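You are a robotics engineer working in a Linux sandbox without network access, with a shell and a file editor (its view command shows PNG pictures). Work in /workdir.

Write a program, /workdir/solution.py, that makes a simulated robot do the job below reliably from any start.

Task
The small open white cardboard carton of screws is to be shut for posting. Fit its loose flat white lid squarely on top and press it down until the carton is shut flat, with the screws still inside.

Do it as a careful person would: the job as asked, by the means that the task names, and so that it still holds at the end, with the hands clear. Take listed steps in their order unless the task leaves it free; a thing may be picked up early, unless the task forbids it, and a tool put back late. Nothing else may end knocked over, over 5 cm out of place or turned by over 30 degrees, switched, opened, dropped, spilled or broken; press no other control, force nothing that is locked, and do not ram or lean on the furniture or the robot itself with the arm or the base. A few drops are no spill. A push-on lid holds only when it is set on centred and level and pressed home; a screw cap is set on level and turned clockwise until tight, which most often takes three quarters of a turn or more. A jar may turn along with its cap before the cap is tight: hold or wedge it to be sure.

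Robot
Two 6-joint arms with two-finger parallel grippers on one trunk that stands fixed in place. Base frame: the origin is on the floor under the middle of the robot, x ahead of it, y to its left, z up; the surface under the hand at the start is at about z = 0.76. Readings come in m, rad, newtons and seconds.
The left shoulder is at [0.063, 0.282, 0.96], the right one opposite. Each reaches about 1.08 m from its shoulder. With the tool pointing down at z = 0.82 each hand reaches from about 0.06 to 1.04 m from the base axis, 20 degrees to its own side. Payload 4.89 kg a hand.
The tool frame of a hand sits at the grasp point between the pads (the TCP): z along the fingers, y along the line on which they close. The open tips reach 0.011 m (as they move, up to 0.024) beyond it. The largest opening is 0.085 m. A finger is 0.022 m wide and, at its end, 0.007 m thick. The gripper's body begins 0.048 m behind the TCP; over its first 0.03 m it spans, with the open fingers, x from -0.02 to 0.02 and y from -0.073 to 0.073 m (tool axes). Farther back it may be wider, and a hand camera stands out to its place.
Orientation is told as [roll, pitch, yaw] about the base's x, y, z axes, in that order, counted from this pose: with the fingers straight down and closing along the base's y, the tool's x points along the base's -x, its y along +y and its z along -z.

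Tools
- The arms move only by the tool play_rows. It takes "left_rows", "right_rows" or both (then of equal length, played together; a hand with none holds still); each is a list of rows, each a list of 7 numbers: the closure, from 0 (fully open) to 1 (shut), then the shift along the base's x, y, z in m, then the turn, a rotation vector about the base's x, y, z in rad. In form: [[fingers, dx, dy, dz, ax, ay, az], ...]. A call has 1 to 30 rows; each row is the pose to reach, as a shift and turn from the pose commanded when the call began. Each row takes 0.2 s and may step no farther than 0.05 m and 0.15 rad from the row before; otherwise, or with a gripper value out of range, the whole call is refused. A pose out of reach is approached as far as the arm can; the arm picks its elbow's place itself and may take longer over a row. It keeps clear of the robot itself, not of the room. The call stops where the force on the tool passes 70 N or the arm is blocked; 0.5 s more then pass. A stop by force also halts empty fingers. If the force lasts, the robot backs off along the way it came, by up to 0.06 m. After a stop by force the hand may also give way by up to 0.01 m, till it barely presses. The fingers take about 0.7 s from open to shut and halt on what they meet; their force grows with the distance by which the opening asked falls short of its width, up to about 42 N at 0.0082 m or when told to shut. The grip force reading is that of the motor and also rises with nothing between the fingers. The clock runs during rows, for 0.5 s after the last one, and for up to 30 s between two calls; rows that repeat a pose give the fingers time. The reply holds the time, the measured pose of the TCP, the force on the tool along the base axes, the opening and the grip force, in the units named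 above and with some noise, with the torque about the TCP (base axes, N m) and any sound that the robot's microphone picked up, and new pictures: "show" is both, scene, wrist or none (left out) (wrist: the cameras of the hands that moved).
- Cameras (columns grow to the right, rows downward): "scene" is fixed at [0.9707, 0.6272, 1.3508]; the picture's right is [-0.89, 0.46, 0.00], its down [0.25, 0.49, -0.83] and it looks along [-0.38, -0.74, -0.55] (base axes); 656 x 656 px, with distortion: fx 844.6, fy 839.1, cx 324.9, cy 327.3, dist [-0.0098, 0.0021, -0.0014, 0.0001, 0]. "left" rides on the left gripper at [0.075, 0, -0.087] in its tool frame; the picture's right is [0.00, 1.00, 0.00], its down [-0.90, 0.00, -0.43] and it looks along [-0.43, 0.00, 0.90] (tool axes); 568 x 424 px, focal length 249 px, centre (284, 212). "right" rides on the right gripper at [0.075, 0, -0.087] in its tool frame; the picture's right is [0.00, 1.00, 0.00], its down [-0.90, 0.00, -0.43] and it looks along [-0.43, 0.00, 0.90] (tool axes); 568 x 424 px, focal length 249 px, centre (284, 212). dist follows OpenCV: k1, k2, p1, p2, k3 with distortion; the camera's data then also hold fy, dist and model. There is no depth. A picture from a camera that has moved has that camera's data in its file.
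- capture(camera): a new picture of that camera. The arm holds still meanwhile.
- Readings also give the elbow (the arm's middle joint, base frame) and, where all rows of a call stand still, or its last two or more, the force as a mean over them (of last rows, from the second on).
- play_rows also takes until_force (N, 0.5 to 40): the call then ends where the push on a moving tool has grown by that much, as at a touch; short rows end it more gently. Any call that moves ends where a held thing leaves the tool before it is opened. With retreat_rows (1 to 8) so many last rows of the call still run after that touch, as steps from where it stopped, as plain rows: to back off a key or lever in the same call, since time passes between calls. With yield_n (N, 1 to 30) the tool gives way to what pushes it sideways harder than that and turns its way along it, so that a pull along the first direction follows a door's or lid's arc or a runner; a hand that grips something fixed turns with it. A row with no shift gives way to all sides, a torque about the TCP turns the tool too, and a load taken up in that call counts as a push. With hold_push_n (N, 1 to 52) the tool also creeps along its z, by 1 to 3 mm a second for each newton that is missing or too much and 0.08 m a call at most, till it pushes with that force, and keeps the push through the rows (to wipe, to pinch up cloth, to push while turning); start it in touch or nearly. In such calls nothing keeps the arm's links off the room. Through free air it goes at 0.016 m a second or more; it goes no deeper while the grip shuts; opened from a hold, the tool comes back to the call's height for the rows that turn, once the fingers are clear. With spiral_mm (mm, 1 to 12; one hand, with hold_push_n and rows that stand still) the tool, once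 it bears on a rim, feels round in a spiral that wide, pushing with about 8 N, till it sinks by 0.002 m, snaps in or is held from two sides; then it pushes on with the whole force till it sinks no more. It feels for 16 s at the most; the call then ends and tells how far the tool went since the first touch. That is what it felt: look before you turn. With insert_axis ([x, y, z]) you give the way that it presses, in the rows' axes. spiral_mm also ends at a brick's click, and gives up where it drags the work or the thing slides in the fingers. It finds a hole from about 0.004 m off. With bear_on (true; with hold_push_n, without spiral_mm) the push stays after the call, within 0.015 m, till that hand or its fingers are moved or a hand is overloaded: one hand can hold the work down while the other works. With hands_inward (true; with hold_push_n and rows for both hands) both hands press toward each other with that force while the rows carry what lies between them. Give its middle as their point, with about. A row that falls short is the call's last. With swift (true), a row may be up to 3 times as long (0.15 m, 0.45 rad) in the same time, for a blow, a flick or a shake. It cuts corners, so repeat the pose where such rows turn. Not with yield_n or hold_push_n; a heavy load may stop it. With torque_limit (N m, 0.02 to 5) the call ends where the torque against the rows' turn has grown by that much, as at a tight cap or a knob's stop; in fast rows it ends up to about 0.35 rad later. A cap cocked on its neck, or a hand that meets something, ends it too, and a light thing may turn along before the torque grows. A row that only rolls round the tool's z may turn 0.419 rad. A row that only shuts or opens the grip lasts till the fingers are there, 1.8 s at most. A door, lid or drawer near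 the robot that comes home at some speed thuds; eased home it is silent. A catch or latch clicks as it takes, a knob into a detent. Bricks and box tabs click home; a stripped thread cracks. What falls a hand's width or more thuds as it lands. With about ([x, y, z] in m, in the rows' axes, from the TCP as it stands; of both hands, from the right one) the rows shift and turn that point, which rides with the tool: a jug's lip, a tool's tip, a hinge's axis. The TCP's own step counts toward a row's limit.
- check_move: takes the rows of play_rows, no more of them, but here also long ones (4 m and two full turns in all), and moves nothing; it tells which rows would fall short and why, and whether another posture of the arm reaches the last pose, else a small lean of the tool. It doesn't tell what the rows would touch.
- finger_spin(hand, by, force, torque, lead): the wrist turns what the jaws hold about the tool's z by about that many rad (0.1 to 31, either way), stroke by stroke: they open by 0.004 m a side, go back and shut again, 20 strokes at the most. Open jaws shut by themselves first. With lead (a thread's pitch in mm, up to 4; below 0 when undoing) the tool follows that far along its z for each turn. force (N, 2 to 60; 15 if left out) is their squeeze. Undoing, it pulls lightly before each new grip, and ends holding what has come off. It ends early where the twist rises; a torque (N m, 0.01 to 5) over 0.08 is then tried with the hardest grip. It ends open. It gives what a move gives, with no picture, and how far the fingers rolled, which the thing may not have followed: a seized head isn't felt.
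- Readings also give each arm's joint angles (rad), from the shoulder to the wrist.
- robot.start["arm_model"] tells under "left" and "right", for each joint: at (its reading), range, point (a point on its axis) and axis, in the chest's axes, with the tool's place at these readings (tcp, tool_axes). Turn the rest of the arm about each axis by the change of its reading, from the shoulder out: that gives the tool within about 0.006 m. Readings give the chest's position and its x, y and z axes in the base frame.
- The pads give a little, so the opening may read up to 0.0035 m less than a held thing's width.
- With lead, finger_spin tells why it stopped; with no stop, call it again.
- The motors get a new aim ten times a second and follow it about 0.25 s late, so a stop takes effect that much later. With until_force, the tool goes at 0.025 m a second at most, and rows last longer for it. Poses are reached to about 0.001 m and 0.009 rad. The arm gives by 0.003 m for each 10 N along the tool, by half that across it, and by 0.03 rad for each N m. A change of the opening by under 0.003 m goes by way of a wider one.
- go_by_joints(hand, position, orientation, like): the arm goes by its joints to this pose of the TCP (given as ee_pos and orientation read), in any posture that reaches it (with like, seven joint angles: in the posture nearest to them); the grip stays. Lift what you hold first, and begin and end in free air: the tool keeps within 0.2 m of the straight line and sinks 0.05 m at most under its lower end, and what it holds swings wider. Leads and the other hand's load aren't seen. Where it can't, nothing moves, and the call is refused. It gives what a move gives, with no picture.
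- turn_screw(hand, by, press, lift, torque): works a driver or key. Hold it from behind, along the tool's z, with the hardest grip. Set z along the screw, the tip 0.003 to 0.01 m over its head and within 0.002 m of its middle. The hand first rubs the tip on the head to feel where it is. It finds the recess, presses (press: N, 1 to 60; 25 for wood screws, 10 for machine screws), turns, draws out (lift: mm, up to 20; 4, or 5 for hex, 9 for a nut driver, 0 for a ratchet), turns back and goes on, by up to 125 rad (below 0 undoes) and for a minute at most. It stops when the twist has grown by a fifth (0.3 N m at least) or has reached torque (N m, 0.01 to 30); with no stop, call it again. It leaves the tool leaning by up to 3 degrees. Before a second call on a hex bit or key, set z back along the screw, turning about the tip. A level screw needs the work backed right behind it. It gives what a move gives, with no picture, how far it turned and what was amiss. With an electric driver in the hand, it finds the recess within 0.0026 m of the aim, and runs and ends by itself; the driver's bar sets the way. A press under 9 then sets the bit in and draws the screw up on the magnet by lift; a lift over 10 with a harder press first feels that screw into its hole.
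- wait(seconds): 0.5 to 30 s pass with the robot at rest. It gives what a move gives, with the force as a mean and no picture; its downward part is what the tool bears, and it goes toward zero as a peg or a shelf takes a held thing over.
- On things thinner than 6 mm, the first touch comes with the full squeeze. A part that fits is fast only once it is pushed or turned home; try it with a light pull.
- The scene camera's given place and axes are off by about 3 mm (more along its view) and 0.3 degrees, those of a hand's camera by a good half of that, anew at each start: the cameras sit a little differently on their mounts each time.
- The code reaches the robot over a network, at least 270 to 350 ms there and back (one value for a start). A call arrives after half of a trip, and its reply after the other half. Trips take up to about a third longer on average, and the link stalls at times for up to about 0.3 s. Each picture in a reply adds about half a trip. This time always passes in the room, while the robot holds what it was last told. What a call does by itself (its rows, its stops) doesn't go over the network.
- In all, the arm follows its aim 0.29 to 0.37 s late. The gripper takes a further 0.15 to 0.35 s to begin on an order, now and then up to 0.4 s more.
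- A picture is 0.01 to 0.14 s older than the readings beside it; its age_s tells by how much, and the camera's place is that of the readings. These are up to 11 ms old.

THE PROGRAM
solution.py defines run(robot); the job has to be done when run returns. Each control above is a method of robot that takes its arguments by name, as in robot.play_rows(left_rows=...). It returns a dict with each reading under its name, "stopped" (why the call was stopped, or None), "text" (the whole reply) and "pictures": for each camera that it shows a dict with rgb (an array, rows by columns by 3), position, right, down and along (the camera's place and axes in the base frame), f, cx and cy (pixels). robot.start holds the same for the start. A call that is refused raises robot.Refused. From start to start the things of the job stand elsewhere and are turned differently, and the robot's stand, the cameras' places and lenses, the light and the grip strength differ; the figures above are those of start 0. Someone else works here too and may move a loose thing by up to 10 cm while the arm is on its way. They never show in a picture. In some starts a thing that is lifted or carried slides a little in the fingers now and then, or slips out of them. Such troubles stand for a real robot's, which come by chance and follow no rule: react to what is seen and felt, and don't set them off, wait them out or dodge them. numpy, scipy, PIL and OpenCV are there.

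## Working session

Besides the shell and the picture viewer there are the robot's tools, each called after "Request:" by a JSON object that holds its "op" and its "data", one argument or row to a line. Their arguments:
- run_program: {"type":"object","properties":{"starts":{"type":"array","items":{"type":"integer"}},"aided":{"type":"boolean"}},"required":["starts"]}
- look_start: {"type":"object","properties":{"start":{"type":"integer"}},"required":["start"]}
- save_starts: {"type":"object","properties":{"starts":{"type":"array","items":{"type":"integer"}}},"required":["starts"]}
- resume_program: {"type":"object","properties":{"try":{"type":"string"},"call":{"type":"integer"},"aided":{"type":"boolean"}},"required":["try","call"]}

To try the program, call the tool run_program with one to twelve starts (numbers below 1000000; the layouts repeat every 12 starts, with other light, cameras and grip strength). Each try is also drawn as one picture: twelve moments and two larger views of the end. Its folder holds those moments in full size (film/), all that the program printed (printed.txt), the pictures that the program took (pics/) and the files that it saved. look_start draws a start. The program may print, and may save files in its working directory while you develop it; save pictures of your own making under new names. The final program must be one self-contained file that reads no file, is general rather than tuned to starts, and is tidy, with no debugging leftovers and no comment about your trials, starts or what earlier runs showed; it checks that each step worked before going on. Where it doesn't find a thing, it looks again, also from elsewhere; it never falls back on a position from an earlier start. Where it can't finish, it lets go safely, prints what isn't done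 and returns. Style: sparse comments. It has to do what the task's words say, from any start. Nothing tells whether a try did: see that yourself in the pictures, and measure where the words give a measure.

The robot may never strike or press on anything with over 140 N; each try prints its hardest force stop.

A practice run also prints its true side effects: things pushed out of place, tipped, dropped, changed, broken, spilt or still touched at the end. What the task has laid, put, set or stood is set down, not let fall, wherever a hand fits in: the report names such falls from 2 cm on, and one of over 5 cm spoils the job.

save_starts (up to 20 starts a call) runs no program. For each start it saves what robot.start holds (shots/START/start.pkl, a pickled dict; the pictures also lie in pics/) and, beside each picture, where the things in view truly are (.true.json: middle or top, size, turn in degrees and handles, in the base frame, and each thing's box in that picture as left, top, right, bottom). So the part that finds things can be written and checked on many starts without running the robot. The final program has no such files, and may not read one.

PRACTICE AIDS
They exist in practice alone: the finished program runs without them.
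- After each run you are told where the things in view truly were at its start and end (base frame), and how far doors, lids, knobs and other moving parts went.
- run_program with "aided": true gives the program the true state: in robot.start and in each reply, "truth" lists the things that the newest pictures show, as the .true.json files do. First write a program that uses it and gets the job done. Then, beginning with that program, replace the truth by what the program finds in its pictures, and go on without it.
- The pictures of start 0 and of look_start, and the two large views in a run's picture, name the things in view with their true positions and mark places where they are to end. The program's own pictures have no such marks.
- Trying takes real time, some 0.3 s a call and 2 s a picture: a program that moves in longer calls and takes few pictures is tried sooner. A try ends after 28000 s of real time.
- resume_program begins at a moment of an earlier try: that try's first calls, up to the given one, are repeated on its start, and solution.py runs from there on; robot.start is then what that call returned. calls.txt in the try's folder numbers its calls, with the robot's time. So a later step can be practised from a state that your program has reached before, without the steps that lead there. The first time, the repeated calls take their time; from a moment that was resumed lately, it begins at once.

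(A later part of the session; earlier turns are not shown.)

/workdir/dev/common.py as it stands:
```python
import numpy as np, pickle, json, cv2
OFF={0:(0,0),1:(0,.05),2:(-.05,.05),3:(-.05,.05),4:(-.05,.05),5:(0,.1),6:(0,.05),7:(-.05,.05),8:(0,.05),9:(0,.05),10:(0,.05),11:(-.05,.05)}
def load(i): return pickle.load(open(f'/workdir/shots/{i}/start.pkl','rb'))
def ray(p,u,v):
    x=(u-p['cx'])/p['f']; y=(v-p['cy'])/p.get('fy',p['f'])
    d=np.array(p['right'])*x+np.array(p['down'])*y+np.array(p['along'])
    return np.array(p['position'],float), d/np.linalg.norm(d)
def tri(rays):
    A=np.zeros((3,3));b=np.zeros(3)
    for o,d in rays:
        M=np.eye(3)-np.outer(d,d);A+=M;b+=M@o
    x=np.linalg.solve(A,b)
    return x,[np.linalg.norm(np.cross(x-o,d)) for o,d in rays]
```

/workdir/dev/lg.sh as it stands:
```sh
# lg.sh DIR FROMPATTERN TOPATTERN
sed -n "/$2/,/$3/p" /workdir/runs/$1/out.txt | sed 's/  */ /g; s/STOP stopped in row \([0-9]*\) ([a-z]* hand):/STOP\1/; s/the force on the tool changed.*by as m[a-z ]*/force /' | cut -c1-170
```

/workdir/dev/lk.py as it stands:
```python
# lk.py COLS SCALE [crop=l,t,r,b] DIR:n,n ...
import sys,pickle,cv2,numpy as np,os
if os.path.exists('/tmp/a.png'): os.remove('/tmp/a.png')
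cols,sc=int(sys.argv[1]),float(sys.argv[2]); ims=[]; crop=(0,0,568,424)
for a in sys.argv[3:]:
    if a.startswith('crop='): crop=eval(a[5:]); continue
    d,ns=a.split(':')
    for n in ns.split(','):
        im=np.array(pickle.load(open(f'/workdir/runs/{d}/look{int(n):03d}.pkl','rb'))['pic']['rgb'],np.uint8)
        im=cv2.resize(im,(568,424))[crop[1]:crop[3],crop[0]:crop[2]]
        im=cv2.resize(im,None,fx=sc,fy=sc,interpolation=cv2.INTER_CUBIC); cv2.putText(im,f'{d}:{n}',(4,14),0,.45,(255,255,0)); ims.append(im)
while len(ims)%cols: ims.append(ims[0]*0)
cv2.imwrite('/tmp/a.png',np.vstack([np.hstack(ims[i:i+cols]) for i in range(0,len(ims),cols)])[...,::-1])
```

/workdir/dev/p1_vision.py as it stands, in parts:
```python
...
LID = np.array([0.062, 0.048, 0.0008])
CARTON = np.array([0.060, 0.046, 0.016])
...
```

Request:
{"op": "run_program", "data": {
  "starts": [1,4,5,6,8,11],
  "aided": true
}}

```text
start 1: the program ran to its end; ended at 191 s after 94 calls; force stops 0; side effects: none; picture: runs/012_start1/film.png
truly, at the start (base frame, m): small screw carton middle [1.038, 0.028, 0.768], turned -3.0 degrees; memory module middle [0.604, -0.191, 0.786], turned -96.0 degrees; memory module middle [0.594, -0.19, 0.782], turned -96.0 degrees; laptop middle [0.633, -0.184, 0.78], turned -96.0 degrees; laptop lid middle [0.634, -0.184, 0.764], turned to -0.0 degrees (shut 0.0, open 130.0); battery lock slider middle [0.559, -0.031, 0.791], slid to 0.0 (shut 0.0, open 0.003); drive caddy middle [0.717, -0.094, 0.785], turned -96.0 degrees; laptop fan wheel middle [0.599, -0.055, 0.785], turned to 0.0 degrees (shut 0.0, open 360.0); mouse main button middle [0.792, -0.299, 0.779], slid to -0.0 (shut 0.0, open 0.001); mouse wheel middle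 [0.804, -0.303, 0.776], turned to 0.0 degrees (shut 0.0, open 360.0); mouse menu button middle [0.817, -0.304, 0.779], slid to -0.0 (shut 0.0, open 0.001); computer mouse middle [0.799, -0.328, 0.774], turned -102.0 degrees; dust brush middle [0.774, 0.208, 0.765], turned 90.0 degrees; blue memory bundle middle [0.806, -0.439, 0.785], turned -114.0 degrees; green memory bundle middle [0.82, -0.415, 0.77], turned -126.0 degrees; card reader middle [0.776, 0.01, 0.764], turned 77.0 degrees
truly, at the end (base frame, m): laptop battery middle [0.575, -0.6, 0.768], turned -82.0 degrees; memory module middle [0.604, -0.191, 0.786], turned -96.0 degrees; memory module middle [0.594, -0.19, 0.782], turned -96.0 degrees; laptop middle [0.633, -0.184, 0.78], turned -96.0 degrees; first network plug middle [0.717, -0.52, 0.765], turned -90.0 degrees; solder reel middle [0.7, 0.613, 0.793], turned -90.0 degrees; second network plug middle [0.717, -0.56, 0.765], turned -90.0 degrees; laptop lid middle [0.634, -0.184, 0.764], turned to -0.0 degrees (shut 0.0, open 130.0); blue memory bundle middle [0.806, -0.439, 0.785], turned -114.0 degrees; mouse main button middle [0.792, -0.299, 0.779], slid to -0.0 (shut 0.0, open 0.001); computer mouse middle [0.799, -0.328, 0.774], turned -102.0 degrees; green memory bundle middle [0.82, -0.415, 0.77], turned -126.0 degrees; mouse wheel middle [0.804, -0.303, 0.776], turned to 0.0 degrees (shut 0.0, open 360.0); blue patch lead middle [0.776, -0.577, 0.763]; clear memory tray middle [0.822, -0.417, 0.768], turned -126.0 degrees; mouse menu button middle [0.817, -0.304, 0.779], slid to -0.0 (shut 0.0, open 0.001)
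truly, parts that move: laptop lid turns from 0 (shut) to 130 (open) degrees: -0 at the start, -0 to -0 on the way, -0 at the end; battery lock slider slides from 0 (shut) to 3 (open) mm: 0 at the start, 0 to 0 on the way, 0 at the end; laptop fan wheel turns from 0 (shut) to 360 (open) degrees: 0 at the start, 0 to 0 on the way, 0 at the end; mouse main button slides from 0 (shut) to 1 (open) mm: -0 at the start, -0 to -0 on the way, -0 at the end; mouse wheel turns from 0 (shut) to 360 (open) degrees: 0 at the start, 0 to 0 on the way, 0 at the end; mouse menu button slides from 0 (shut) to 1 (open) mm: -0 at the start, -0 to -0 on the way, -0 at the end; monitor panel turns from 0 (shut) to 15 (open) degrees: -0 at the start, -0 to -0 on the way, -0 at the end; caddy screw turns from 0 (shut) to 720 (open) degrees: 0 at the start, 0 to 0 on the way, 0 at the end
The carton is not shut: the open carton was not found

start 4: the program ran to its end; ended at 250 s after 118 calls; force stops 0; side effects: none; picture: runs/012_start4/film.png
truly, at the start (base frame, m): small screw carton middle [0.671, 0.091, 0.768], turned 22.0 degrees; memory module middle [0.554, -0.191, 0.786], turned -96.0 degrees; memory module middle [0.544, -0.19, 0.782], turned -96.0 degrees; laptop middle [0.583, -0.184, 0.78], turned -96.0 degrees; dust brush middle [0.724, 0.208, 0.765], turned 90.0 degrees; laptop lid middle [0.584, -0.184, 0.764], turned to -0.0 degrees (shut 0.0, open 130.0); blue power board middle [0.78, 0.27, 0.779], turned -90.0 degrees; board holder middle [0.78, 0.27, 0.77], turned -90.0 degrees; laptop fan wheel middle [0.549, -0.055, 0.785], turned to 0.0 degrees (shut 0.0, open 360.0); battery lock slider middle [0.509, -0.031, 0.791], slid to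 0.0 (shut 0.0, open 0.003); drive caddy middle [0.667, -0.094, 0.785], turned -96.0 degrees; iron cord middle [0.82, 0.395, 0.771]; paste spreader middle [0.86, 0.33, 0.764], turned -82.0 degrees; rechargeable cell middle [0.778, 0.481, 0.767], turned -113.0 degrees; soldering iron middle [0.906, 0.44, 0.803], turned -90.0 degrees; cross screwdriver middle [0.883, 0.26, 0.768], turned 82.0 degrees
truly, at the end (base frame, m): small screw carton middle [0.672, 0.092, 0.768], turned 21.0 degrees; laptop battery middle [0.525, -0.6, 0.768], turned -82.0 degrees; first network plug middle [0.667, -0.52, 0.765], turned -90.0 degrees; solder reel middle [0.65, 0.613, 0.793], turned -90.0 degrees; memory module middle [0.554, -0.191, 0.786], turned -96.0 degrees; memory module middle [0.544, -0.19, 0.782], turned -96.0 degrees; laptop middle [0.583, -0.184, 0.78], turned -96.0 degrees; second network plug middle [0.667, -0.56, 0.765], turned -90.0 degrees; blue memory bundle middle [0.756, -0.439, 0.785], turned -114.0 degrees; laptop lid middle [0.584, -0.184, 0.764], turned to -0.0 degrees (shut 0.0, open 130.0); mouse main button middle [0.742, -0.299, 0.779], slid to -0.0 (shut 0.0, open 0.001); computer mouse middle [0.749, -0.328, 0.774], turned -102.0 degrees; green memory bundle middle [0.77, -0.415, 0.77], turned -126.0 degrees; mouse wheel middle [0.754, -0.303, 0.776], turned to 0.0 degrees (shut 0.0, open 360.0); clear memory tray middle [0.772, -0.417, 0.768], turned -126.0 degrees; rechargeable cell middle [0.766, 0.514, 0.767], turned -82.0 degrees
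truly, parts that move: laptop lid turns from 0 (shut) to 130 (open) degrees: -0 at the start, -0 to -0 on the way, -0 at the end; laptop fan wheel turns from 0 (shut) to 360 (open) degrees: 0 at the start, 0 to 0 on the way, 0 at the end; battery lock slider slides from 0 (shut) to 3 (open) mm: 0 at the start, 0 to 0 on the way, 0 at the end; mouse main button slides from 0 (shut) to 1 (open) mm: -0 at the start, -0 to -0 on the way, -0 at the end; mouse wheel turns from 0 (shut) to 360 (open) degrees: 0 at the start, 0 to 0 on the way, 0 at the end; mouse menu button slides from 0 (shut) to 1 (open) mm: -0 at the start, -0 to -0 on the way, -0 at the end; monitor panel turns from 0 (shut) to 15 (open) degrees: -0 at the start, -0 to -0 on the way, -0 at the end; caddy screw turns from 0 (shut) to 720 (open) degrees: 0 at the start, 0 to 0 on the way, 0 at the end

start 5: the program ran to its end; ended at 219 s after 95 calls; force stops 0; side effects: none; picture: runs/012_start5/film.png
truly, at the start (base frame, m): small screw carton middle [0.924, 0.168, 0.768], turned 107.0 degrees; laptop middle [0.633, -0.134, 0.78], turned -96.0 degrees; memory module middle [0.604, -0.141, 0.786], turned -96.0 degrees; memory module middle [0.594, -0.14, 0.782], turned -96.0 degrees; laptop lid middle [0.634, -0.134, 0.764], turned to -0.0 degrees (shut 0.0, open 130.0); mouse main button middle [0.792, -0.249, 0.779], slid to -0.0 (shut 0.0, open 0.001); drive caddy middle [0.717, -0.044, 0.785], turned -96.0 degrees; mouse wheel middle [0.804, -0.253, 0.776], turned to 0.0 degrees (shut 0.0, open 360.0); mouse menu button middle [0.817, -0.254, 0.779], slid to -0.0 (shut 0.0, open 0.001); computer mouse middle [0.799, -0.278, 0.774], turned -102.0 degrees; laptop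 fan wheel middle [0.599, -0.005, 0.785], turned to 0.0 degrees (shut 0.0, open 360.0); blue memory bundle middle [0.806, -0.389, 0.785], turned -114.0 degrees; battery lock slider middle [0.559, 0.019, 0.791], slid to 0.0 (shut 0.0, open 0.003); green memory bundle middle [0.82, -0.365, 0.77], turned -126.0 degrees; stylus middle [0.892, -0.252, 0.764], turned -116.0 degrees; clear memory tray middle [0.822, -0.367, 0.768], turned -126.0 degrees
truly, at the end (base frame, m): small screw carton middle [0.865, 0.198, 0.768], turned 101.0 degrees; laptop battery middle [0.575, -0.55, 0.768], turned -82.0 degrees; first network plug middle [0.717, -0.47, 0.765], turned -90.0 degrees; second network plug middle [0.717, -0.51, 0.765], turned -90.0 degrees; memory module middle [0.604, -0.141, 0.786], turned -96.0 degrees; memory module middle [0.594, -0.14, 0.782], turned -96.0 degrees; solder reel middle [0.7, 0.663, 0.793], turned -90.0 degrees; laptop middle [0.633, -0.134, 0.78], turned -96.0 degrees; blue memory bundle middle [0.806, -0.389, 0.785], turned -114.0 degrees; blue patch lead middle [0.776, -0.527, 0.763]; dust brush middle [0.774, 0.258, 0.765], turned 90.0 degrees; laptop lid middle [0.634, -0.134, 0.764], turned to -0.0 degrees (shut 0.0, open 130.0); green memory bundle middle [0.82, -0.365, 0.77], turned -126.0 degrees; computer mouse middle [0.799, -0.278, 0.774], turned -102.0 degrees; mouse main button middle [0.792, -0.249, 0.779], slid to -0.0 (shut 0.0, open 0.001); clear memory tray middle [0.822, -0.367, 0.768], turned -126.0 degrees
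truly, parts that move: laptop lid turns from 0 (shut) to 130 (open) degrees: -0 at the start, -0 to -0 on the way, -0 at the end; mouse main button slides from 0 (shut) to 1 (open) mm: -0 at the start, -0 to -0 on the way, -0 at the end; mouse wheel turns from 0 (shut) to 360 (open) degrees: 0 at the start, 0 to 0 on the way, 0 at the end; mouse menu button slides from 0 (shut) to 1 (open) mm: -0 at the start, -0 to -0 on the way, -0 at the end; laptop fan wheel turns from 0 (shut) to 360 (open) degrees: 0 at the start, 0 to 0 on the way, 0 at the end; battery lock slider slides from 0 (shut) to 3 (open) mm: 0 at the start, 0 to 0 on the way, 0 at the end; monitor panel turns from 0 (shut) to 15 (open) degrees: -0 at the start, -0 to -0 on the way, -0 at the end; caddy screw turns from 0 (shut) to 720 (open) degrees: 0 at the start, 0 to 0 on the way, 0 at the end

start 6: the program ran to its end; ended at 172 s after 80 calls; force stops 0; side effects: none; picture: runs/012_start6/film.png
truly, at the start (base frame, m): small screw carton middle [0.871, 0.114, 0.768], turned 97.0 degrees; memory module middle [0.604, -0.191, 0.786], turned -96.0 degrees; laptop middle [0.633, -0.184, 0.78], turned -96.0 degrees; memory module middle [0.594, -0.19, 0.782], turned -96.0 degrees; drive caddy middle [0.717, -0.094, 0.785], turned -96.0 degrees; laptop lid middle [0.634, -0.184, 0.764], turned to -0.0 degrees (shut 0.0, open 130.0); laptop fan wheel middle [0.599, -0.055, 0.785], turned to 0.0 degrees (shut 0.0, open 360.0); mouse main button middle [0.792, -0.299, 0.779], slid to -0.0 (shut 0.0, open 0.001); battery lock slider middle [0.559, -0.031, 0.791], slid to 0.0 (shut 0.0, open 0.003); mouse wheel middle [0.804, -0.303, 0.776], turned to 0.0 degrees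 (shut 0.0, open 360.0); mouse menu button middle [0.817, -0.304, 0.779], slid to -0.0 (shut 0.0, open 0.001); computer mouse middle [0.799, -0.328, 0.774], turned -102.0 degrees; dust brush middle [0.774, 0.208, 0.765], turned 90.0 degrees; screw carton lid middle [0.84, -0.08, 0.761], turned -90.0 degrees; ashtray collar middle [0.97, -0.161, 0.847], turned -102.0 degrees; card reader middle [0.776, 0.01, 0.764], turned 77.0 degrees
truly, at the end (base frame, m): small screw carton middle [0.871, 0.112, 0.768], turned 97.0 degrees; laptop battery middle [0.575, -0.6, 0.768], turned -82.0 degrees; memory module middle [0.604, -0.191, 0.786], turned -96.0 degrees; memory module middle [0.594, -0.19, 0.782], turned -96.0 degrees; first network plug middle [0.717, -0.52, 0.765], turned -90.0 degrees; laptop middle [0.633, -0.184, 0.78], turned -96.0 degrees; solder reel middle [0.7, 0.613, 0.793], turned -90.0 degrees; second network plug middle [0.717, -0.56, 0.765], turned -90.0 degrees; laptop lid middle [0.634, -0.184, 0.764], turned to -0.0 degrees (shut 0.0, open 130.0); blue memory bundle middle [0.806, -0.439, 0.785], turned -114.0 degrees; mouse main button middle [0.792, -0.299, 0.779], slid to -0.0 (shut 0.0, open 0.001); computer mouse middle [0.799, -0.328, 0.774], turned -102.0 degrees; green memory bundle middle [0.82, -0.415, 0.77], turned -126.0 degrees; mouse wheel middle [0.804, -0.303, 0.776], turned to 0.0 degrees (shut 0.0, open 360.0); blue patch lead middle [0.776, -0.577, 0.763]; clear memory tray middle [0.822, -0.417, 0.768], turned -126.0 degrees
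truly, parts that move: laptop lid turns from 0 (shut) to 130 (open) degrees: -0 at the start, -0 to -0 on the way, -0 at the end; laptop fan wheel turns from 0 (shut) to 360 (open) degrees: 0 at the start, 0 to 0 on the way, 0 at the end; mouse main button slides from 0 (shut) to 1 (open) mm: -0 at the start, -0 to -0 on the way, -0 at the end; battery lock slider slides from 0 (shut) to 3 (open) mm: 0 at the start, 0 to 0 on the way, 0 at the end; mouse wheel turns from 0 (shut) to 360 (open) degrees: 0 at the start, 0 to 0 on the way, 0 at the end; mouse menu button slides from 0 (shut) to 1 (open) mm: -0 at the start, -0 to -0 on the way, -0 at the end; caddy screw turns from 0 (shut) to 720 (open) degrees: 0 at the start, 0 to 0 on the way, 0 at the end; caddy screw turns from 0 (shut) to 720 (open) degrees: 0 at the start, 0 to 0 on the way, 0 at the end

start 8: the program ran to its end; ended at 159 s after 74 calls; force stops 0; side effects: none; picture: runs/012_start8/film.png
truly, at the start (base frame, m): small screw carton middle [0.868, 0.042, 0.768], turned -140.0 degrees; memory module middle [0.604, -0.191, 0.786], turned -96.0 degrees; laptop middle [0.633, -0.184, 0.78], turned -96.0 degrees; memory module middle [0.594, -0.19, 0.782], turned -96.0 degrees; laptop lid middle [0.634, -0.184, 0.764], turned to -0.0 degrees (shut 0.0, open 130.0); dust brush middle [0.774, 0.208, 0.765], turned 90.0 degrees; blue power board middle [0.83, 0.27, 0.779], turned -90.0 degrees; board holder middle [0.83, 0.27, 0.77], turned -90.0 degrees; mouse main button middle [0.792, -0.299, 0.779], slid to -0.0 (shut 0.0, open 0.001); drive caddy middle [0.717, -0.094, 0.785], turned -96.0 degrees; mouse wheel middle [0.804, -0.303, 0.776], turned to 0.0 degrees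 (shut 0.0, open 360.0); laptop fan wheel middle [0.599, -0.055, 0.785], turned to 0.0 degrees (shut 0.0, open 360.0); computer mouse middle [0.799, -0.328, 0.774], turned -102.0 degrees; mouse menu button middle [0.817, -0.304, 0.779], slid to -0.0 (shut 0.0, open 0.001); iron cord middle [0.87, 0.395, 0.771]; battery lock slider middle [0.559, -0.031, 0.791], slid to 0.0 (shut 0.0, open 0.003)
truly, at the end (base frame, m): small screw carton middle [0.868, 0.04, 0.768], turned -140.0 degrees; laptop battery middle [0.575, -0.6, 0.768], turned -82.0 degrees; memory module middle [0.604, -0.191, 0.786], turned -96.0 degrees; memory module middle [0.594, -0.19, 0.782], turned -96.0 degrees; first network plug middle [0.717, -0.52, 0.765], turned -90.0 degrees; laptop middle [0.633, -0.184, 0.78], turned -96.0 degrees; solder reel middle [0.7, 0.613, 0.793], turned -90.0 degrees; second network plug middle [0.717, -0.56, 0.765], turned -90.0 degrees; laptop lid middle [0.634, -0.184, 0.764], turned to -0.0 degrees (shut 0.0, open 130.0); blue memory bundle middle [0.806, -0.439, 0.785], turned -114.0 degrees; mouse main button middle [0.792, -0.299, 0.779], slid to -0.0 (shut 0.0, open 0.001); computer mouse middle [0.799, -0.328, 0.774], turned -102.0 degrees; green memory bundle middle [0.82, -0.415, 0.77], turned -126.0 degrees; mouse wheel middle [0.804, -0.303, 0.776], turned to 0.0 degrees (shut 0.0, open 360.0); blue patch lead middle [0.776, -0.577, 0.763]; clear memory tray middle [0.822, -0.417, 0.768], turned -126.0 degrees
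truly, parts that move: laptop lid turns from 0 (shut) to 130 (open) degrees: -0 at the start, -0 to -0 on the way, -0 at the end; mouse main button slides from 0 (shut) to 1 (open) mm: -0 at the start, -0 to -0 on the way, -0 at the end; mouse wheel turns from 0 (shut) to 360 (open) degrees: 0 at the start, 0 to 0 on the way, 0 at the end; laptop fan wheel turns from 0 (shut) to 360 (open) degrees: 0 at the start, 0 to 0 on the way, 0 at the end; mouse menu button slides from 0 (shut) to 1 (open) mm: -0 at the start, -0 to -0 on the way, -0 at the end; battery lock slider slides from 0 (shut) to 3 (open) mm: 0 at the start, 0 to 0 on the way, 0 at the end; caddy screw turns from 0 (shut) to 720 (open) degrees: 0 at the start, 0 to 0 on the way, 0 at the end; caddy screw turns from 0 (shut) to 720 (open) degrees: 0 at the start, 0 to 0 on the way, 0 at the end

start 11: the program ran to its end; ended at 172 s after 74 calls; force stops 0; side effects: none; picture: runs/012_start11/film.png
truly, at the start (base frame, m): small screw carton middle [0.989, 0.028, 0.768], turned 117.0 degrees; memory module middle [0.554, -0.191, 0.786], turned -96.0 degrees; memory module middle [0.544, -0.19, 0.782], turned -96.0 degrees; laptop middle [0.583, -0.184, 0.78], turned -96.0 degrees; laptop lid middle [0.584, -0.184, 0.764], turned to -0.0 degrees (shut 0.0, open 130.0); mouse main button middle [0.742, -0.299, 0.779], slid to -0.0 (shut 0.0, open 0.001); dust brush middle [0.724, 0.209, 0.765], turned 90.0 degrees; laptop fan wheel middle [0.549, -0.054, 0.785], turned to 0.0 degrees (shut 0.0, open 360.0); drive caddy middle [0.667, -0.094, 0.785], turned -96.0 degrees; computer mouse middle [0.749, -0.328, 0.774], turned -102.0 degrees; mouse menu button middle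 [0.767, -0.304, 0.779], slid to -0.0 (shut 0.0, open 0.001); battery lock slider middle [0.509, -0.031, 0.791], slid to 0.0 (shut 0.0, open 0.003); blue power board middle [0.78, 0.27, 0.779], turned -90.0 degrees; board holder middle [0.78, 0.27, 0.77], turned -90.0 degrees; blue memory bundle middle [0.756, -0.438, 0.785], turned -114.0 degrees; first network plug middle [0.667, -0.52, 0.765], turned -90.0 degrees
truly, at the end (base frame, m): small screw carton middle [0.987, 0.026, 0.768], turned 117.0 degrees; laptop battery middle [0.525, -0.6, 0.768], turned -82.0 degrees; first network plug middle [0.667, -0.52, 0.765], turned -90.0 degrees; solder reel middle [0.65, 0.614, 0.793], turned -90.0 degrees; memory module middle [0.554, -0.191, 0.786], turned -96.0 degrees; memory module middle [0.544, -0.19, 0.782], turned -96.0 degrees; laptop middle [0.583, -0.184, 0.78], turned -96.0 degrees; second network plug middle [0.667, -0.56, 0.765], turned -90.0 degrees; blue memory bundle middle [0.756, -0.438, 0.785], turned -114.0 degrees; laptop lid middle [0.584, -0.184, 0.764], turned to -0.0 degrees (shut 0.0, open 130.0); mouse main button middle [0.742, -0.299, 0.779], slid to -0.0 (shut 0.0, open 0.001); computer mouse middle [0.749, -0.328, 0.774], turned -102.0 degrees; green memory bundle middle [0.77, -0.415, 0.77], turned -126.0 degrees; clear memory tray middle [0.772, -0.417, 0.768], turned -126.0 degrees; mouse menu button middle [0.767, -0.304, 0.779], slid to -0.0 (shut 0.0, open 0.001); rechargeable cell middle [0.766, 0.514, 0.767], turned -82.0 degrees
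truly, parts that move: laptop lid turns from 0 (shut) to 130 (open) degrees: -0 at the start, -0 to -0 on the way, -0 at the end; mouse main button slides from 0 (shut) to 1 (open) mm: -0 at the start, -0 to -0 on the way, -0 at the end; laptop fan wheel turns from 0 (shut) to 360 (open) degrees: 0 at the start, 0 to 0 on the way, 0 at the end; mouse menu button slides from 0 (shut) to 1 (open) mm: -0 at the start, -0 to -0 on the way, -0 at the end; battery lock slider slides from 0 (shut) to 3 (open) mm: 0 at the start, 0 to 0 on the way, 0 at the end; monitor panel turns from 0 (shut) to 15 (open) degrees: -0 at the start, -0 to -0 on the way, -0 at the end; caddy screw turns from 0 (shut) to 720 (open) degrees: 0 at the start, 0 to 0 on the way, 0 at the end; caddy screw turns from 0 (shut) to 720 (open) degrees: 0 at the start, 0 to 0 on the way, 0 at the end
```

```bash
cd /workdir/dev; cat > sm.sh <<'E'
# sm.sh RUN : one line a try
for d in /workdir/runs/$1_*; do echo -n "$(basename $d): "; grep -o '^> [a-z_]*\( LID\| CARTON\)\?\|^< pick None\|^< place False\|^< press [TF]\|^< confirm F\|HEARD [a-z ,]*\|held thing left\|Traceback\|convey False\|blocked\|out of reach' $d/out.txt | sed 's/^> find LID/l/; s/^> find CARTON/c/; s/^> confirm/?/; s/^< confirm F/NO/; s/^> //; s/^< //' | tr '\n' ' '; echo; done
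E
bash sm.sh 012; sed 's/  */ /g' ../runs/012_start1/out.txt | sed -n '18,60p' | cut -c1-230
```

```text
012_start1: l c ? l c ? fetch shift l c 
012_start11: l c ? l c ? fetch shift l c pick place l press HEARD snap press T put_back shift l ? 
012_start4: l c l c pick held thing left pick None lay_aside l c pick held thing left pick None lay_aside l c pick place held thing left convey False place False lay_aside l c pick held thing left held thing left place place False lay_aside l c pick place l press HEARD snap press T put_back 
012_start5: l c ? l c ? fetch shift l c ? fetch shift l c pick place l press HEARD snap press T put_back shift l ? 
012_start6: l c ? l c ? fetch shift l c pick place l press HEARD snap press T put_back shift l ? 
012_start8: l c ? l c ? fetch shift l c pick place l press HEARD snap press T put_back shift l ? 
 11 look right C[1.038, 0.028, 0.768]y-3.0 L[0.84, -0.08, 0.761]y-90.0
 = fit <L 0.8435,-0.0789 r0.0 y90.2 t0.0 s1.00 v1.00>
 = calibrate None
 mount [ 2.6238 0.9439 0.2584 -1.8151 -0.625 4.9502 -0.1881] True
> find CARTON None
 = search ()
 12 t26 r [ 0.4971 -0.419 1.0489] [ 0.2 0.1 -0.2] w 0.0852 g 0.1 F (0.1 -0.7 -1.3) 
 13 look scene C[1.038, 0.028, 0.768]y-3.0
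 = search ()
 14 t31 r [0.8659 0.0018 0.8802] [ 0. -20.2 -0.2] w 0.0852 g 0.0 F (-0.9 -0.4 -0.7) 
 15 look right C[1.038, 0.028, 0.768]y-3.0 L[0.84, -0.08, 0.761]y-90.0
 = search (<C 1.0368,0.0274 r0.0 y177.1 t0.0 s0.94 v1.00> <C 1.0035,0.1174 r0.0 y-5.4 t0.0 s0.94 v0.55> <C 1.0363,0.0933 r0.0 y174.4 t0.0 s0.76 v0.58>)
 16 t33 r [0.8675 0.0272 0.8804] [ -0.2 -30.1 0. ] w 0.0852 g 0.1 F (-0.4 -0.1 -0.2) 
 17 look right C[1.038, 0.028, 0.768]y-3.0 L[0.84, -0.08, 0.761]y-90.0
 = search (<C 1.0364,0.0275 r0.0 y-2.6 t0.0 s0.94 v1.00> <C 1.0004,0.1181 r0.0 y174.2 t0.0 s0.75 v1.00>)
> confirm <C 1.0364,0.0275 r0.0 y-2.6 t0.0 s0.94 v1.00>
 18 t36 r [ 0.8678 -0.022 0.88 ] [ -0.1 -30.3 0. ] w 0.0852 g 0.0 F (-0.7 0.2 -0.8) 
 19 look right C[1.038, 0.028, 0.768]y-3.0 L[0.84, -0.08, 0.761]y-90.0
< confirm True
< find <C 1.0364,0.0275 r0.0 y-2.6 t0.0 s0.94 v1.00>
> find LID <L 0.8432,-0.0814 r0.0 y90.3 t0.0 s1.00 v1.00>
 20 t38 r [ 0.8431 -0.0813 0.8802] [-0.3 -0.2 -0.1] w 0.0852 g 0.1 F (0.3 -0.7 -0.6) 
 21 look right C[1.038, 0.028, 0.768]y-3.0 L[0.84, -0.08, 0.761]y-90.0
 = search (<L 0.8405,-0.0804 r0.0 y89.9 t0.0 s1.00 v1.00>)
< find <L 0.8405,-0.0804 r0.0 y89.9 t0.0 s1.00 v1.00>
> find CARTON <C 1.0364,0.0275 r0.0 y-2.6 t0.0 s0.94 v1.00>
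 22 t41 r [0.8696 0.0275 0.8773] [ 0.1 -30.1 -0.1] w 0.0852 g 0.2 F (0.7 -0.8 0.4) 
 23 look right C[1.038, 0.028, 0.768]y-3.0 L[0.84, -0.08, 0.761]y-90.0
 = search (<C 1.0360,0.0274 r0.0 y-2.5 t0.0 s0.89 v1.00> <C 1.0007,0.1180 r0.0 y173.9 t0.0 s0.73 v1.00>)
> confirm <C 1.0360,0.0274 r0.0 y-2.5 t0.0 s0.89 v1.00>
 24 t43 r [ 0.8693 -0.0207 0.8772] [ 0.2 -30.2 -0.1] w 0.0852 g 0.0 F (0.4 0.4 -0.3) 
 25 look right C[1.038, 0.028, 0.768]y-3.0 L[0.84, -0.08, 0.761]y-90.0
< confirm True
< find <C 1.0360,0.0274 r0.0 y-2.5 t0.0 s0.89 v1.00>
> fetch
> shift <C 1.0360,0.0274 r0.0 y-2.5 t0.0 s0.89 v1.00> G(left h-2 t48 [-0.023 0.022 0.015] w0.002) [0.83 0.03 0.776] 0.0431
 26 t49 r [ 0.5003 -0.4194 1.0512] [0.2 0. 0. ] w 0.0852 g 0.1 F (0.1 0.2 0.2) 
 27 t53 l [0.8708 0.0544 0.8785] [ 0.1 -47.9 -2.4] w 0.0176 g 0.1 F (-0.3 0.4 0.6) 
 28 t56 l [0.9169 0.0552 0.8803] [ 0.2 -47.9 -2.4] w 0.0176 g 0.1 F (0.8 -0.7 0.2) 
 29 t62 l [1.0132 0.05 0.8087] [ 0.2 -47.9 -2.4] w 0.0176 g 0.1 F (-0.1 0.2 -0.9) 
 30 t64 l [1.0145 0.0514 0.7911] [ 0.2 -47.9 -2.4] w 0.0176 g 0.0 F (-0.1 0.1 -0.7) 
 31 t66 l [1.0145 0.0513 0.7912] [ 0.1 -47.9 -2.4] w 0.0002 g 17.2 F (0.4 -0.4 0.1) 
 32 t68 l [1.0145 0.0513 0.7911] [ 0.1 -47.9 -2.4] w 0.0139 g 0.0 F (0.3 0.1 0.4) 
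```

```bash
cd /workdir/dev; sed 's/  */ /g' ../runs/012_start1/out.txt | sed -n '61,85p' | cut -c1-230; python3 lk.py 3 1.0 012_start1:23,36,41
```

```text
< shift <C 1.0363,0.0284 r0.0 y-2.5 t0.0 s0.89 v1.00>
< fetch None
> find LID <L 0.8405,-0.0804 r0.0 y89.9 t0.0 s1.00 v1.00>
 33 t72 l [0.8712 0.0536 0.8808] [ 0.1 -48. -2.4] w 0.0139 g 0.1 F (0.2 -0.3 0.7) 
 34 t76 l [0.5001 0.4204 1.0499] [-0.1 -0.2 -0.1] w 0.0139 g 0.1 F (0.8 -0.6 1.0) 
 35 t81 r [ 0.8402 -0.0797 0.881 ] [0.1 0. 0. ] w 0.0852 g 0.0 F (0.6 0.1 -0.2) 
 36 look right C[1.095, -0.037, 0.768]y-7.0 L[0.84, -0.08, 0.761]y-90.0
 = search (<L 0.8408,-0.0806 r0.0 y90.1 t0.0 s1.00 v1.00>)
< find <L 0.8408,-0.0806 r0.0 y90.1 t0.0 s1.00 v1.00>
> find CARTON <C 1.0363,0.0284 r0.0 y-2.5 t0.0 s0.89 v1.00>
 37 t83 r [0.867 0.0283 0.8803] [ 0. -30.1 -0.1] w 0.0852 g 0.1 F (0.3 -0.7 0.5) 
 38 look right C[1.095, -0.037, 0.768]y-7.0 L[0.84, -0.08, 0.761]y-90.0
 = search (<C 1.0061,0.1198 r-2.4 y173.4 t1.3 s0.77 v1.00> <C 0.9790,0.1040 r8.0 y86.9 t4.3 s0.77 v1.00> <C 1.0036,0.1183 r-0.1 y172.2 t3.0 s0.75 v1.00> <C 1.0012,0.1183 r0.0 y174.4 t0.0 s0.75 v1.00> <C 1.0925,-0.0369 r0.7 y173.4 
 39 t87 r [0.8672 0.119 0.8807] [ 0.1 -25.4 -0.3] w 0.0852 g 0.0 F (0.4 -0.1 -1.2) 
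 40 look right C[1.095, -0.037, 0.768]y-7.0 L[0.84, -0.08, 0.761]y-90.0
 = search (<C 0.9743,0.1151 r12.3 y84.3 t4.6 s0.75 v1.00> <C 0.9744,0.1151 r12.3 y84.2 t4.4 s0.73 v1.00> <C 1.0018,0.1243 r0.0 y174.1 t0.0 s0.73 v1.00>)
 41 t89 r [0.8632 0.1149 0.8802] [ 0. -20. -0.2] w 0.0852 g 0.1 F (0.6 -0.3 0.0) 
 42 look right C[1.095, -0.037, 0.768]y-7.0 L[0.84, -0.08, 0.761]y-90.0
 = search (<C 0.9740,0.1145 r13.8 y84.6 t5.2 s0.78 v1.00> <C 0.9773,0.1142 r14.0 y84.0 t1.5 s0.77 v1.00> <C 1.0026,0.1241 r0.0 y173.9 t0.0 s0.73 v1.00> <C 1.0390,0.1203 r0.0 y173.8 t0.0 s0.70 v1.00>)
 43 t95 r [ 0.5009 -0.4194 1.0505] [0.1 0. 0.1] w 0.0852 g 0.0 F (-0.6 0.3 0.9) 
 44 look scene C[1.095, -0.037, 0.768]y-7.0
 = search ()
 45 t100 r [8.688e-01 4.000e-04 8.793e-01] [ 0.1 -19.9 0. ] w 0.0852 g 0.1 F (0.5 -0.6 0.3) 
 46 look right C[1.095, -0.037, 0.768]y-7.0 L[0.84, -0.08, 0.761]y-90.0
 = search (<C 1.0032,0.1171 r0.0 y-5.5 t0.0 s0.94 v0.56> <C 1.0947,-0.0372 r0.0 y173.2 t0.0 s0.72 v1.00> <C 1.0362,0.0931 r0.0 y174.0 t0.0 s0.73 v0.58>)Traceback (most recent call last):
  File "/workdir/dev/lk.py", line 9, in <module>
    im=np.array(pickle.load(open(f'/workdir/runs/{d}/look{int(n):03d}.pkl','rb'))['pic']['rgb'],np.uint8)
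                            ~~~~^^^^^^^^^^^^^^^^^^^^^^^^^^^^^^^^^^^^^^^^^^^^^^^^
FileNotFoundError: [Errno 2] No such file or directory: '/workdir/runs/012_start1/look041.pkl'
```

View /tmp/a.png

```text
The path /tmp/a.png does not exist. Please provide a valid path.
```

```bash
cd /workdir/dev; python3 lk.py 3 2.0 crop=130,160,430,400 012_start1:23,38,46; ls ../runs/012_start1/film | head -20; python3 - <<'E'
from common import *
s=load(0); import pprint; pprint.pprint(s['arm_model']['right'],width=150)
E
```

```text
00_0s.png
01_20s.png
02_26s.png
03_43s.png
04_62s.png
05_76s.png
06_95s.png
07_101s.png
08_125s.png
09_149s.png
10_167s.png
11_191s.png
{'at': [0.03962, 0.25534, 0.0, 1.57097, 1.82631, 1.5708, 0.03979],
 'axis': [[0.0, 0.0, 1.0],
          [-0.0395, 0.9992, 0.0],
          [0.0, 0.0, 0.0],
          [-0.0395, 0.9992, 0.0],
          [0.0395, -0.9992, 0.0],
          [-0.9992, -0.0395, 0.0],
          [0.0, -0.0001, -1.0]],
 'point': [[0.06, -0.42, 0.0],
           [0.0545, -0.2821, 0.0],
           [0.0545, -0.2821, 0.0],
           [0.167, -0.4088, 0.4112],
           [0.546, -0.3938, 0.3121],
           [0.541, -0.2669, 0.3121],
           [0.6409, -0.2629, 0.2121]],
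 'range': [[-2.96706, 2.96706], [-1.65806, 1.95477], [0.0, 0.0], [0.03491, 2.86234], [-1.15192, 4.76475], [-2.96706, 2.96706], [-3.05433, 3.05433]],
 'slides': [False, False, False, False, False, False, False],
 'tcp': [0.6409, -0.2629, 0.0701],
 'tool_axes': [[-1.0, 0.0002, 0.0], [0.0002, 1.0, -0.0001], [0.0, -0.0001, -1.0]]}
```

View /tmp/a.png

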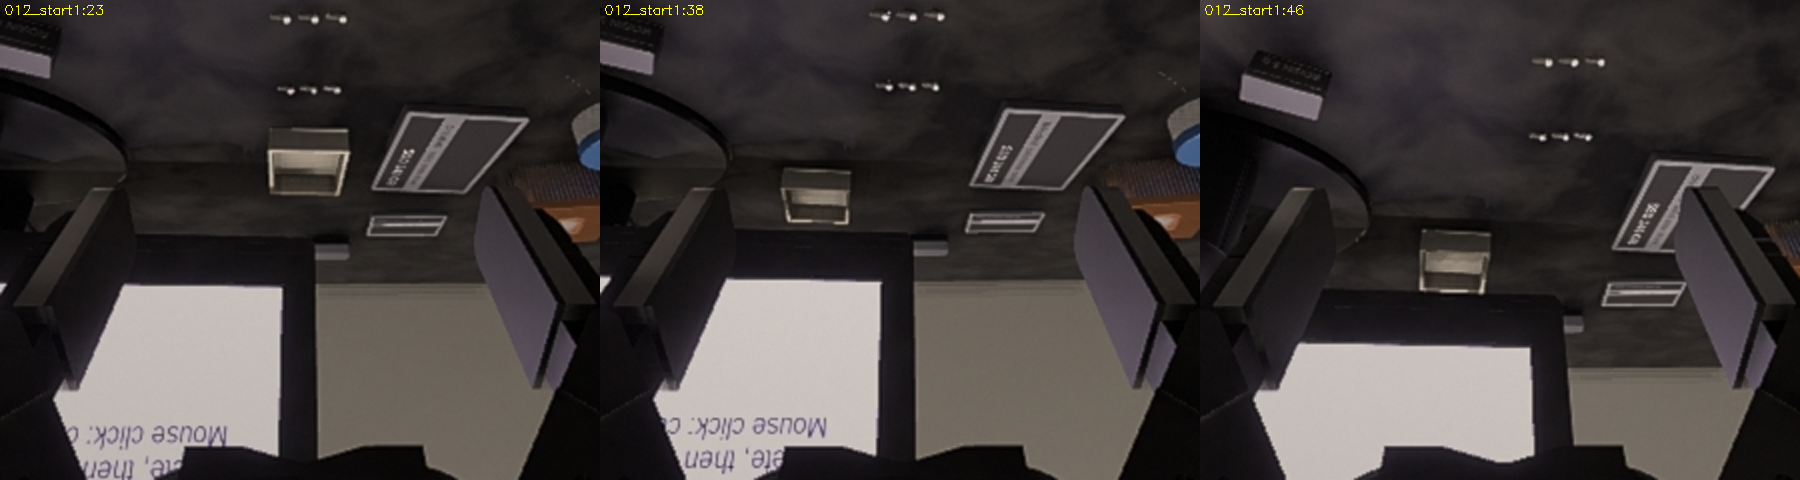

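View /workdir/runs/012_start11/film.png

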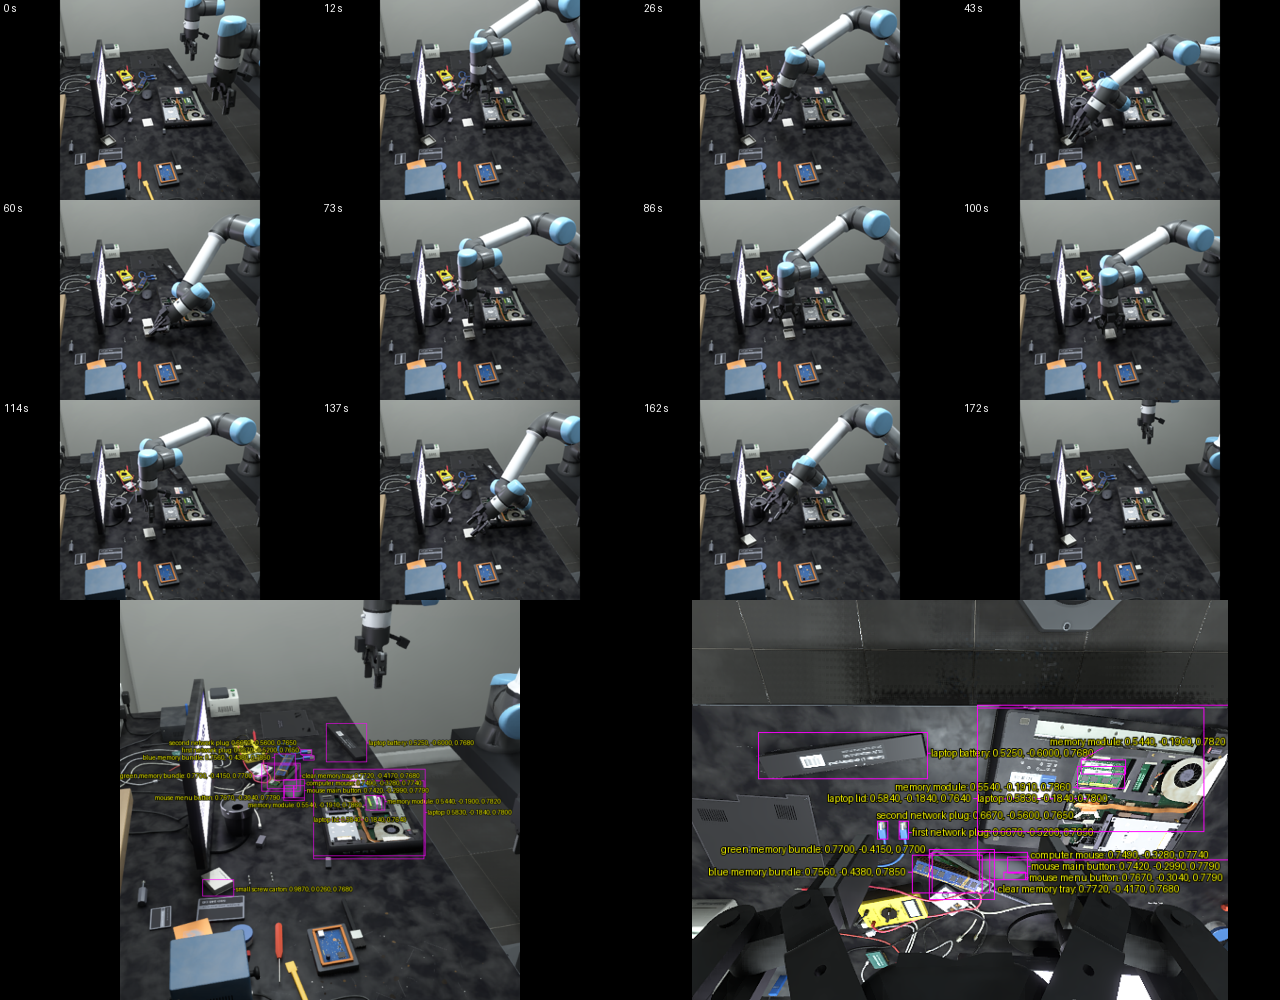

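```bash
cd /workdir/dev; awk '/^> pick/{p=1} /^> find/{p=0} p' ../runs/012_start4/out.txt | sed 's/  */ /g; s/STOP stopped in row \([0-9]*\) ([a-z]* hand):/STOP\1/; s/the force on the tool changed.*by as m[a-z ]*/force /' | grep -v 'w 0.05[56]. g 0.. F ([^)]*) *$' | cut -c1-140 | head -75; grep -h -A1 'STOP.*force' ../runs/012_start{5,6,8,11}/out.txt | grep -c . ; for s in 4 5 6 8 11; do grep -h 'w 0.047' ../runs/012_start$s/out.txt | head -2 | sed 's/  */ /g'; grep -m1 'w 0.000' ../runs/012_start$s/out.txt | grep -o 'g [0-9.]*'; done
```

```text
> pick
 20 look right C[0.671, 0.091, 0.768]y22.0 L[0.79, -0.08, 0.761]y-90.0
 23 t45 r [ 0.7909 -0.0797 0.7797] [ 0. -0.1 89.8] w 0.0564 g 0.3 F (0.4 0.2 0.4) STOP13 force 
 24 t46 r [ 0.7908 -0.0797 0.7795] [-0.1 -0.1 89.8] w 0.057 g 2.2 F (-0.2 0.6 11.3) 
 25 t50 r [ 0.7906 -0.0794 0.7813] [ 0. 0. 89.8] w 0.0477 g 4.8 F (-4.4 0.3 14.9) 
 26 t51 r [ 0.7908 -0.0797 0.7917] [ 0. 0. 89.8] w 0.0463 g 0.2 F (0.7 -0.9 -0.8) STOP6 the held thing left the tool; the comma 
 27 look right C[0.671, 0.091, 0.768]y22.0 L[0.79, -0.08, 0.761]y-90.0
 = held None
< pick None
> lay_aside
 28 t54 r [ 0.7908 -0.0796 0.7921] [ 0. 0. 89.8] w 0.0605 g 0.0 F (-0.4 -0.7 0.4) 
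< lay_aside None
> pick
 36 look right C[0.671, 0.091, 0.768]y22.0 L[0.79, -0.08, 0.761]y-90.0
 39 t78 r [ 0.7908 -0.0795 0.7795] [-0.1 0.1 89.6] w 0.0562 g 0.1 F (-0.1 -0.7 0.8) STOP13 force 
 40 t80 r [ 0.7911 -0.0796 0.7793] [ 0. 0. 89.6] w 0.0569 g 2.0 F (-1.8 -1.1 10.5) 
 41 t83 r [ 0.7911 -0.079 0.7813] [ 0. 0. 89.7] w 0.0475 g 4.1 F (-3.3 -1.2 14.8) 
 42 t85 r [ 0.7906 -0.0792 0.7927] [ 0. 0. 89.7] w 0.0464 g 0.0 F (0.4 -0.5 -0.5) STOP6 the held thing left the tool; the comma 
 43 look right C[0.671, 0.091, 0.768]y22.0 L[0.788, -0.08, 0.761]y-90.0
 = held None
< pick None
> lay_aside
 44 t87 r [ 0.7906 -0.0791 0.7928] [ 0. 0. 89.7] w 0.0604 g 0.1 F (-0.2 0.1 -0.2) 
< lay_aside None
> pick
 52 look right C[0.671, 0.091, 0.768]y22.0 L[0.788, -0.08, 0.761]y-90.0
 55 t112 r [ 0.7884 -0.0795 0.7796] [ 0. -0.1 89.8] w 0.0563 g 0.0 F (1.2 -0.7 0.2) STOP13 force 
 56 t113 r [ 0.7889 -0.0795 0.7793] [ 0.1 -0.1 89.8] w 0.0573 g 3.6 F (-4.4 0.1 10.6) 
 57 t116 r [ 0.7893 -0.0794 0.7813] [-0.1 -0.1 89.7] w 0.0477 g 4.3 F (-1.5 0.9 15.0) 
 58 t119 r [ 0.7878 -0.0802 0.8059] [ 0. -0.1 89.7] w 0.0477 g 3.9 F (-0.3 0.3 0.4) 
 59 look right C[0.671, 0.091, 0.768]y22.0 L[0.788, -0.081, 0.786]y-90.0
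 = held <L 0.7886,-0.0806 r24.6 y89.7 t0.4 s1.00 v0.69>
< pick <L 0.7886,-0.0806 r24.6 y89.7 t0.4 s1.00 v0.69>
> place <L 0.7886,-0.0806 r24.6 y89.7 t0.4 s1.00 v0.69>
 60 t124 r [ 0.7926 -0.0066 0.806 ] [ 0. 0.3 70.2] w 0.0463 g 0.0 F (0.3 0.3 0.5) STOP7 the held thing left the tool; the comma 
 = convey False
 61 look right C[0.671, 0.091, 0.768]y22.0 L[0.792, -0.026, 0.761]y-104.0
 = held None
< place False
> lay_aside
 62 t126 r [ 0.7926 -0.0068 0.806 ] [ 0. 0.3 70.2] w 0.0605 g 0.1 F (0.7 0.9 0.3) 
< lay_aside None
> pick
 70 look right C[0.671, 0.091, 0.768]y22.0 L[0.792, -0.026, 0.761]y-104.0
 72 t147 r [ 0.792 -0.0265 0.7798] [ 0.1 0. 76. ] w 0.0564 g 0.0 F (-0.8 -0.7 1.8) STOP13 force 
 73 t148 r [ 0.792 -0.0265 0.7797] [ 0. -0.1 76. ] w 0.0569 g 2.1 F (-0.5 0.2 8.7) 
 74 t153 r [ 0.7934 -0.0264 0.7831] [-0.7 -0.2 76. ] w 0.0468 g 0.1 F (-0.9 0.2 0.9) STOP9 the held thing left the tool; the comma 
 75 t154 r [ 0.7936 -0.0262 0.7836] [-0.6 -0.2 76. ] w 0.0465 g 0.0 F (-0.6 -0.5 0.8) STOP1 the held thing left the tool; the comma 
 76 look right C[0.671, 0.091, 0.768]y22.0 L[0.799, -0.028, 0.761]y-103.0
 = held <L 0.7996,-0.0282 r0.5 y76.9 t0.2 s1.00 v0.80>
< pick <L 0.7996,-0.0282 r0.5 y76.9 t0.2 s1.00 v0.80>
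> place <L 0.7996,-0.0282 r0.5 y76.9 t0.2 s1.00 v0.80>
 77 t163 r [0.6837 0.103 0.808 ] [-0.1 -0.2 20.8] w 0.0465 g 0.0 F (-0.2 0.2 0.3) 
 = convey True
 78 t164 r [0.6838 0.1028 0.8081] [-0.1 -0.2 20.8] w 0.0465 g 0.0 F (0.9 0.0 -0.4) 
 79 look right C[0.671, 0.091, 0.768]y22.0 L[0.799, -0.028, 0.761]y-103.0
 = held None
< place False
> lay_aside
 80 t166 r [0.6838 0.1029 0.8081] [-0.1 -0.2 20.3] w 0.0604 g 0.0 F (0.3 1.6 0.0) 
< lay_aside None
> pick
 92 look right C[0.671, 0.091, 0.768]y22.0 L[0.799, -0.028, 0.761]y-103.0
 97 t202 r [ 0.7993 -0.0278 0.7797] [ 0.1 0. 76.7] w 0.0565 g 0.2 F (0.1 -0.6 -0.1) STOP14 force 
 98 t203 r [ 0.7997 -0.0279 0.7794] [ 0.1 0. 76.7] w 0.0576 g 3.1 F (-2.9 -2.2 12.1) 
 99 t206 r [ 0.7998 -0.0276 0.7812] [ 0. -0.1 76.6] w 0.0477 g 6.9 F (-4.4 -0.9 15.6) 
 100 t209 r [ 0.7991 -0.0283 0.8055] [ 0. -0.1 76.6] w 0.0477 g 5.3 F (-0.1 1.0 -0.4) 
 101 look right C[0.671, 0.091, 0.768]y22.0 L[0.799, -0.029, 0.785]y-103.0
 = held <L 0.7992,-0.0284 r24.3 y76.6 t0.1 s1.00 v0.66>
< pick <L 0.7992,-0.0284 r24.3 y76.6 t0.1 s1.00 v0.66>
> place <L 0.7992,-0.0284 r24.3 y76.6 t0.1 s1.00 v0.66>
 102 t218 r [0.686 0.0968 0.8062] [-0.2 -0.5 21.6] w 0.0477 g 6.3 F (0.4 0.1 0.4) 
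 = convey True
 103 t219 r [0.686 0.0969 0.8061] [-0.2 -0.4 21.7] w 0.0477 g 5.5 F (-1.1 -0.2 0.5) 
 104 look right C[0.671, 0.091, 0.768]y22.0 L[0.686, 0.096, 0.786]y-158.0
51
 25 t50 r [ 0.7906 -0.0794 0.7813] [ 0. 0. 89.8] w 0.0477 g 4.8 F (-4.4 0.3 14.9) 
 41 t83 r [ 0.7911 -0.079 0.7813] [ 0. 0. 89.7] w 0.0475 g 4.1 F (-3.3 -1.2 14.8) 
 59 t126 r [ 0.8396 -0.0297 0.7812] [ 0. 0. -89.7] w 0.0477 g 7.5 F (-4.4 -0.5 14.1) 
 60 t129 r [ 0.84 -0.0297 0.8052] [ 0. 0. -89.7] w 0.0477 g 6.3 F (-0.4 0.7 -0.4) 
g 26.0
 44 t84 r [ 0.8402 -0.0791 0.7813] [ 0. 0. -89.9] w 0.0475 g 4.6 F (-1.6 -0.4 12.4) 
 45 t87 r [ 0.8393 -0.0793 0.8058] [ 0. 0. -90.] w 0.0475 g 3.3 F (-0.1 -0.6 -1.3) 
 41 t80 r [ 0.8393 -0.0799 0.7813] [ 0. 0. 90.2] w 0.0477 g 4.4 F (-3.5 -1.8 13.7) 
 42 t82 r [ 0.8402 -0.0795 0.8061] [ 0. 0. 90.2] w 0.0477 g 3.7 F (-0.3 0.4 0.4) 
 42 t91 r [ 0.7907 -0.0801 0.7812] [ 0. 0. 90.4] w 0.0477 g 6.8 F (-4.3 -2.0 16.1) 
 43 t93 r [ 0.7899 -0.0803 0.8057] [ 0. 0. 90.4] w 0.0477 g 6.0 F (0.1 -0.3 0.3) 
```

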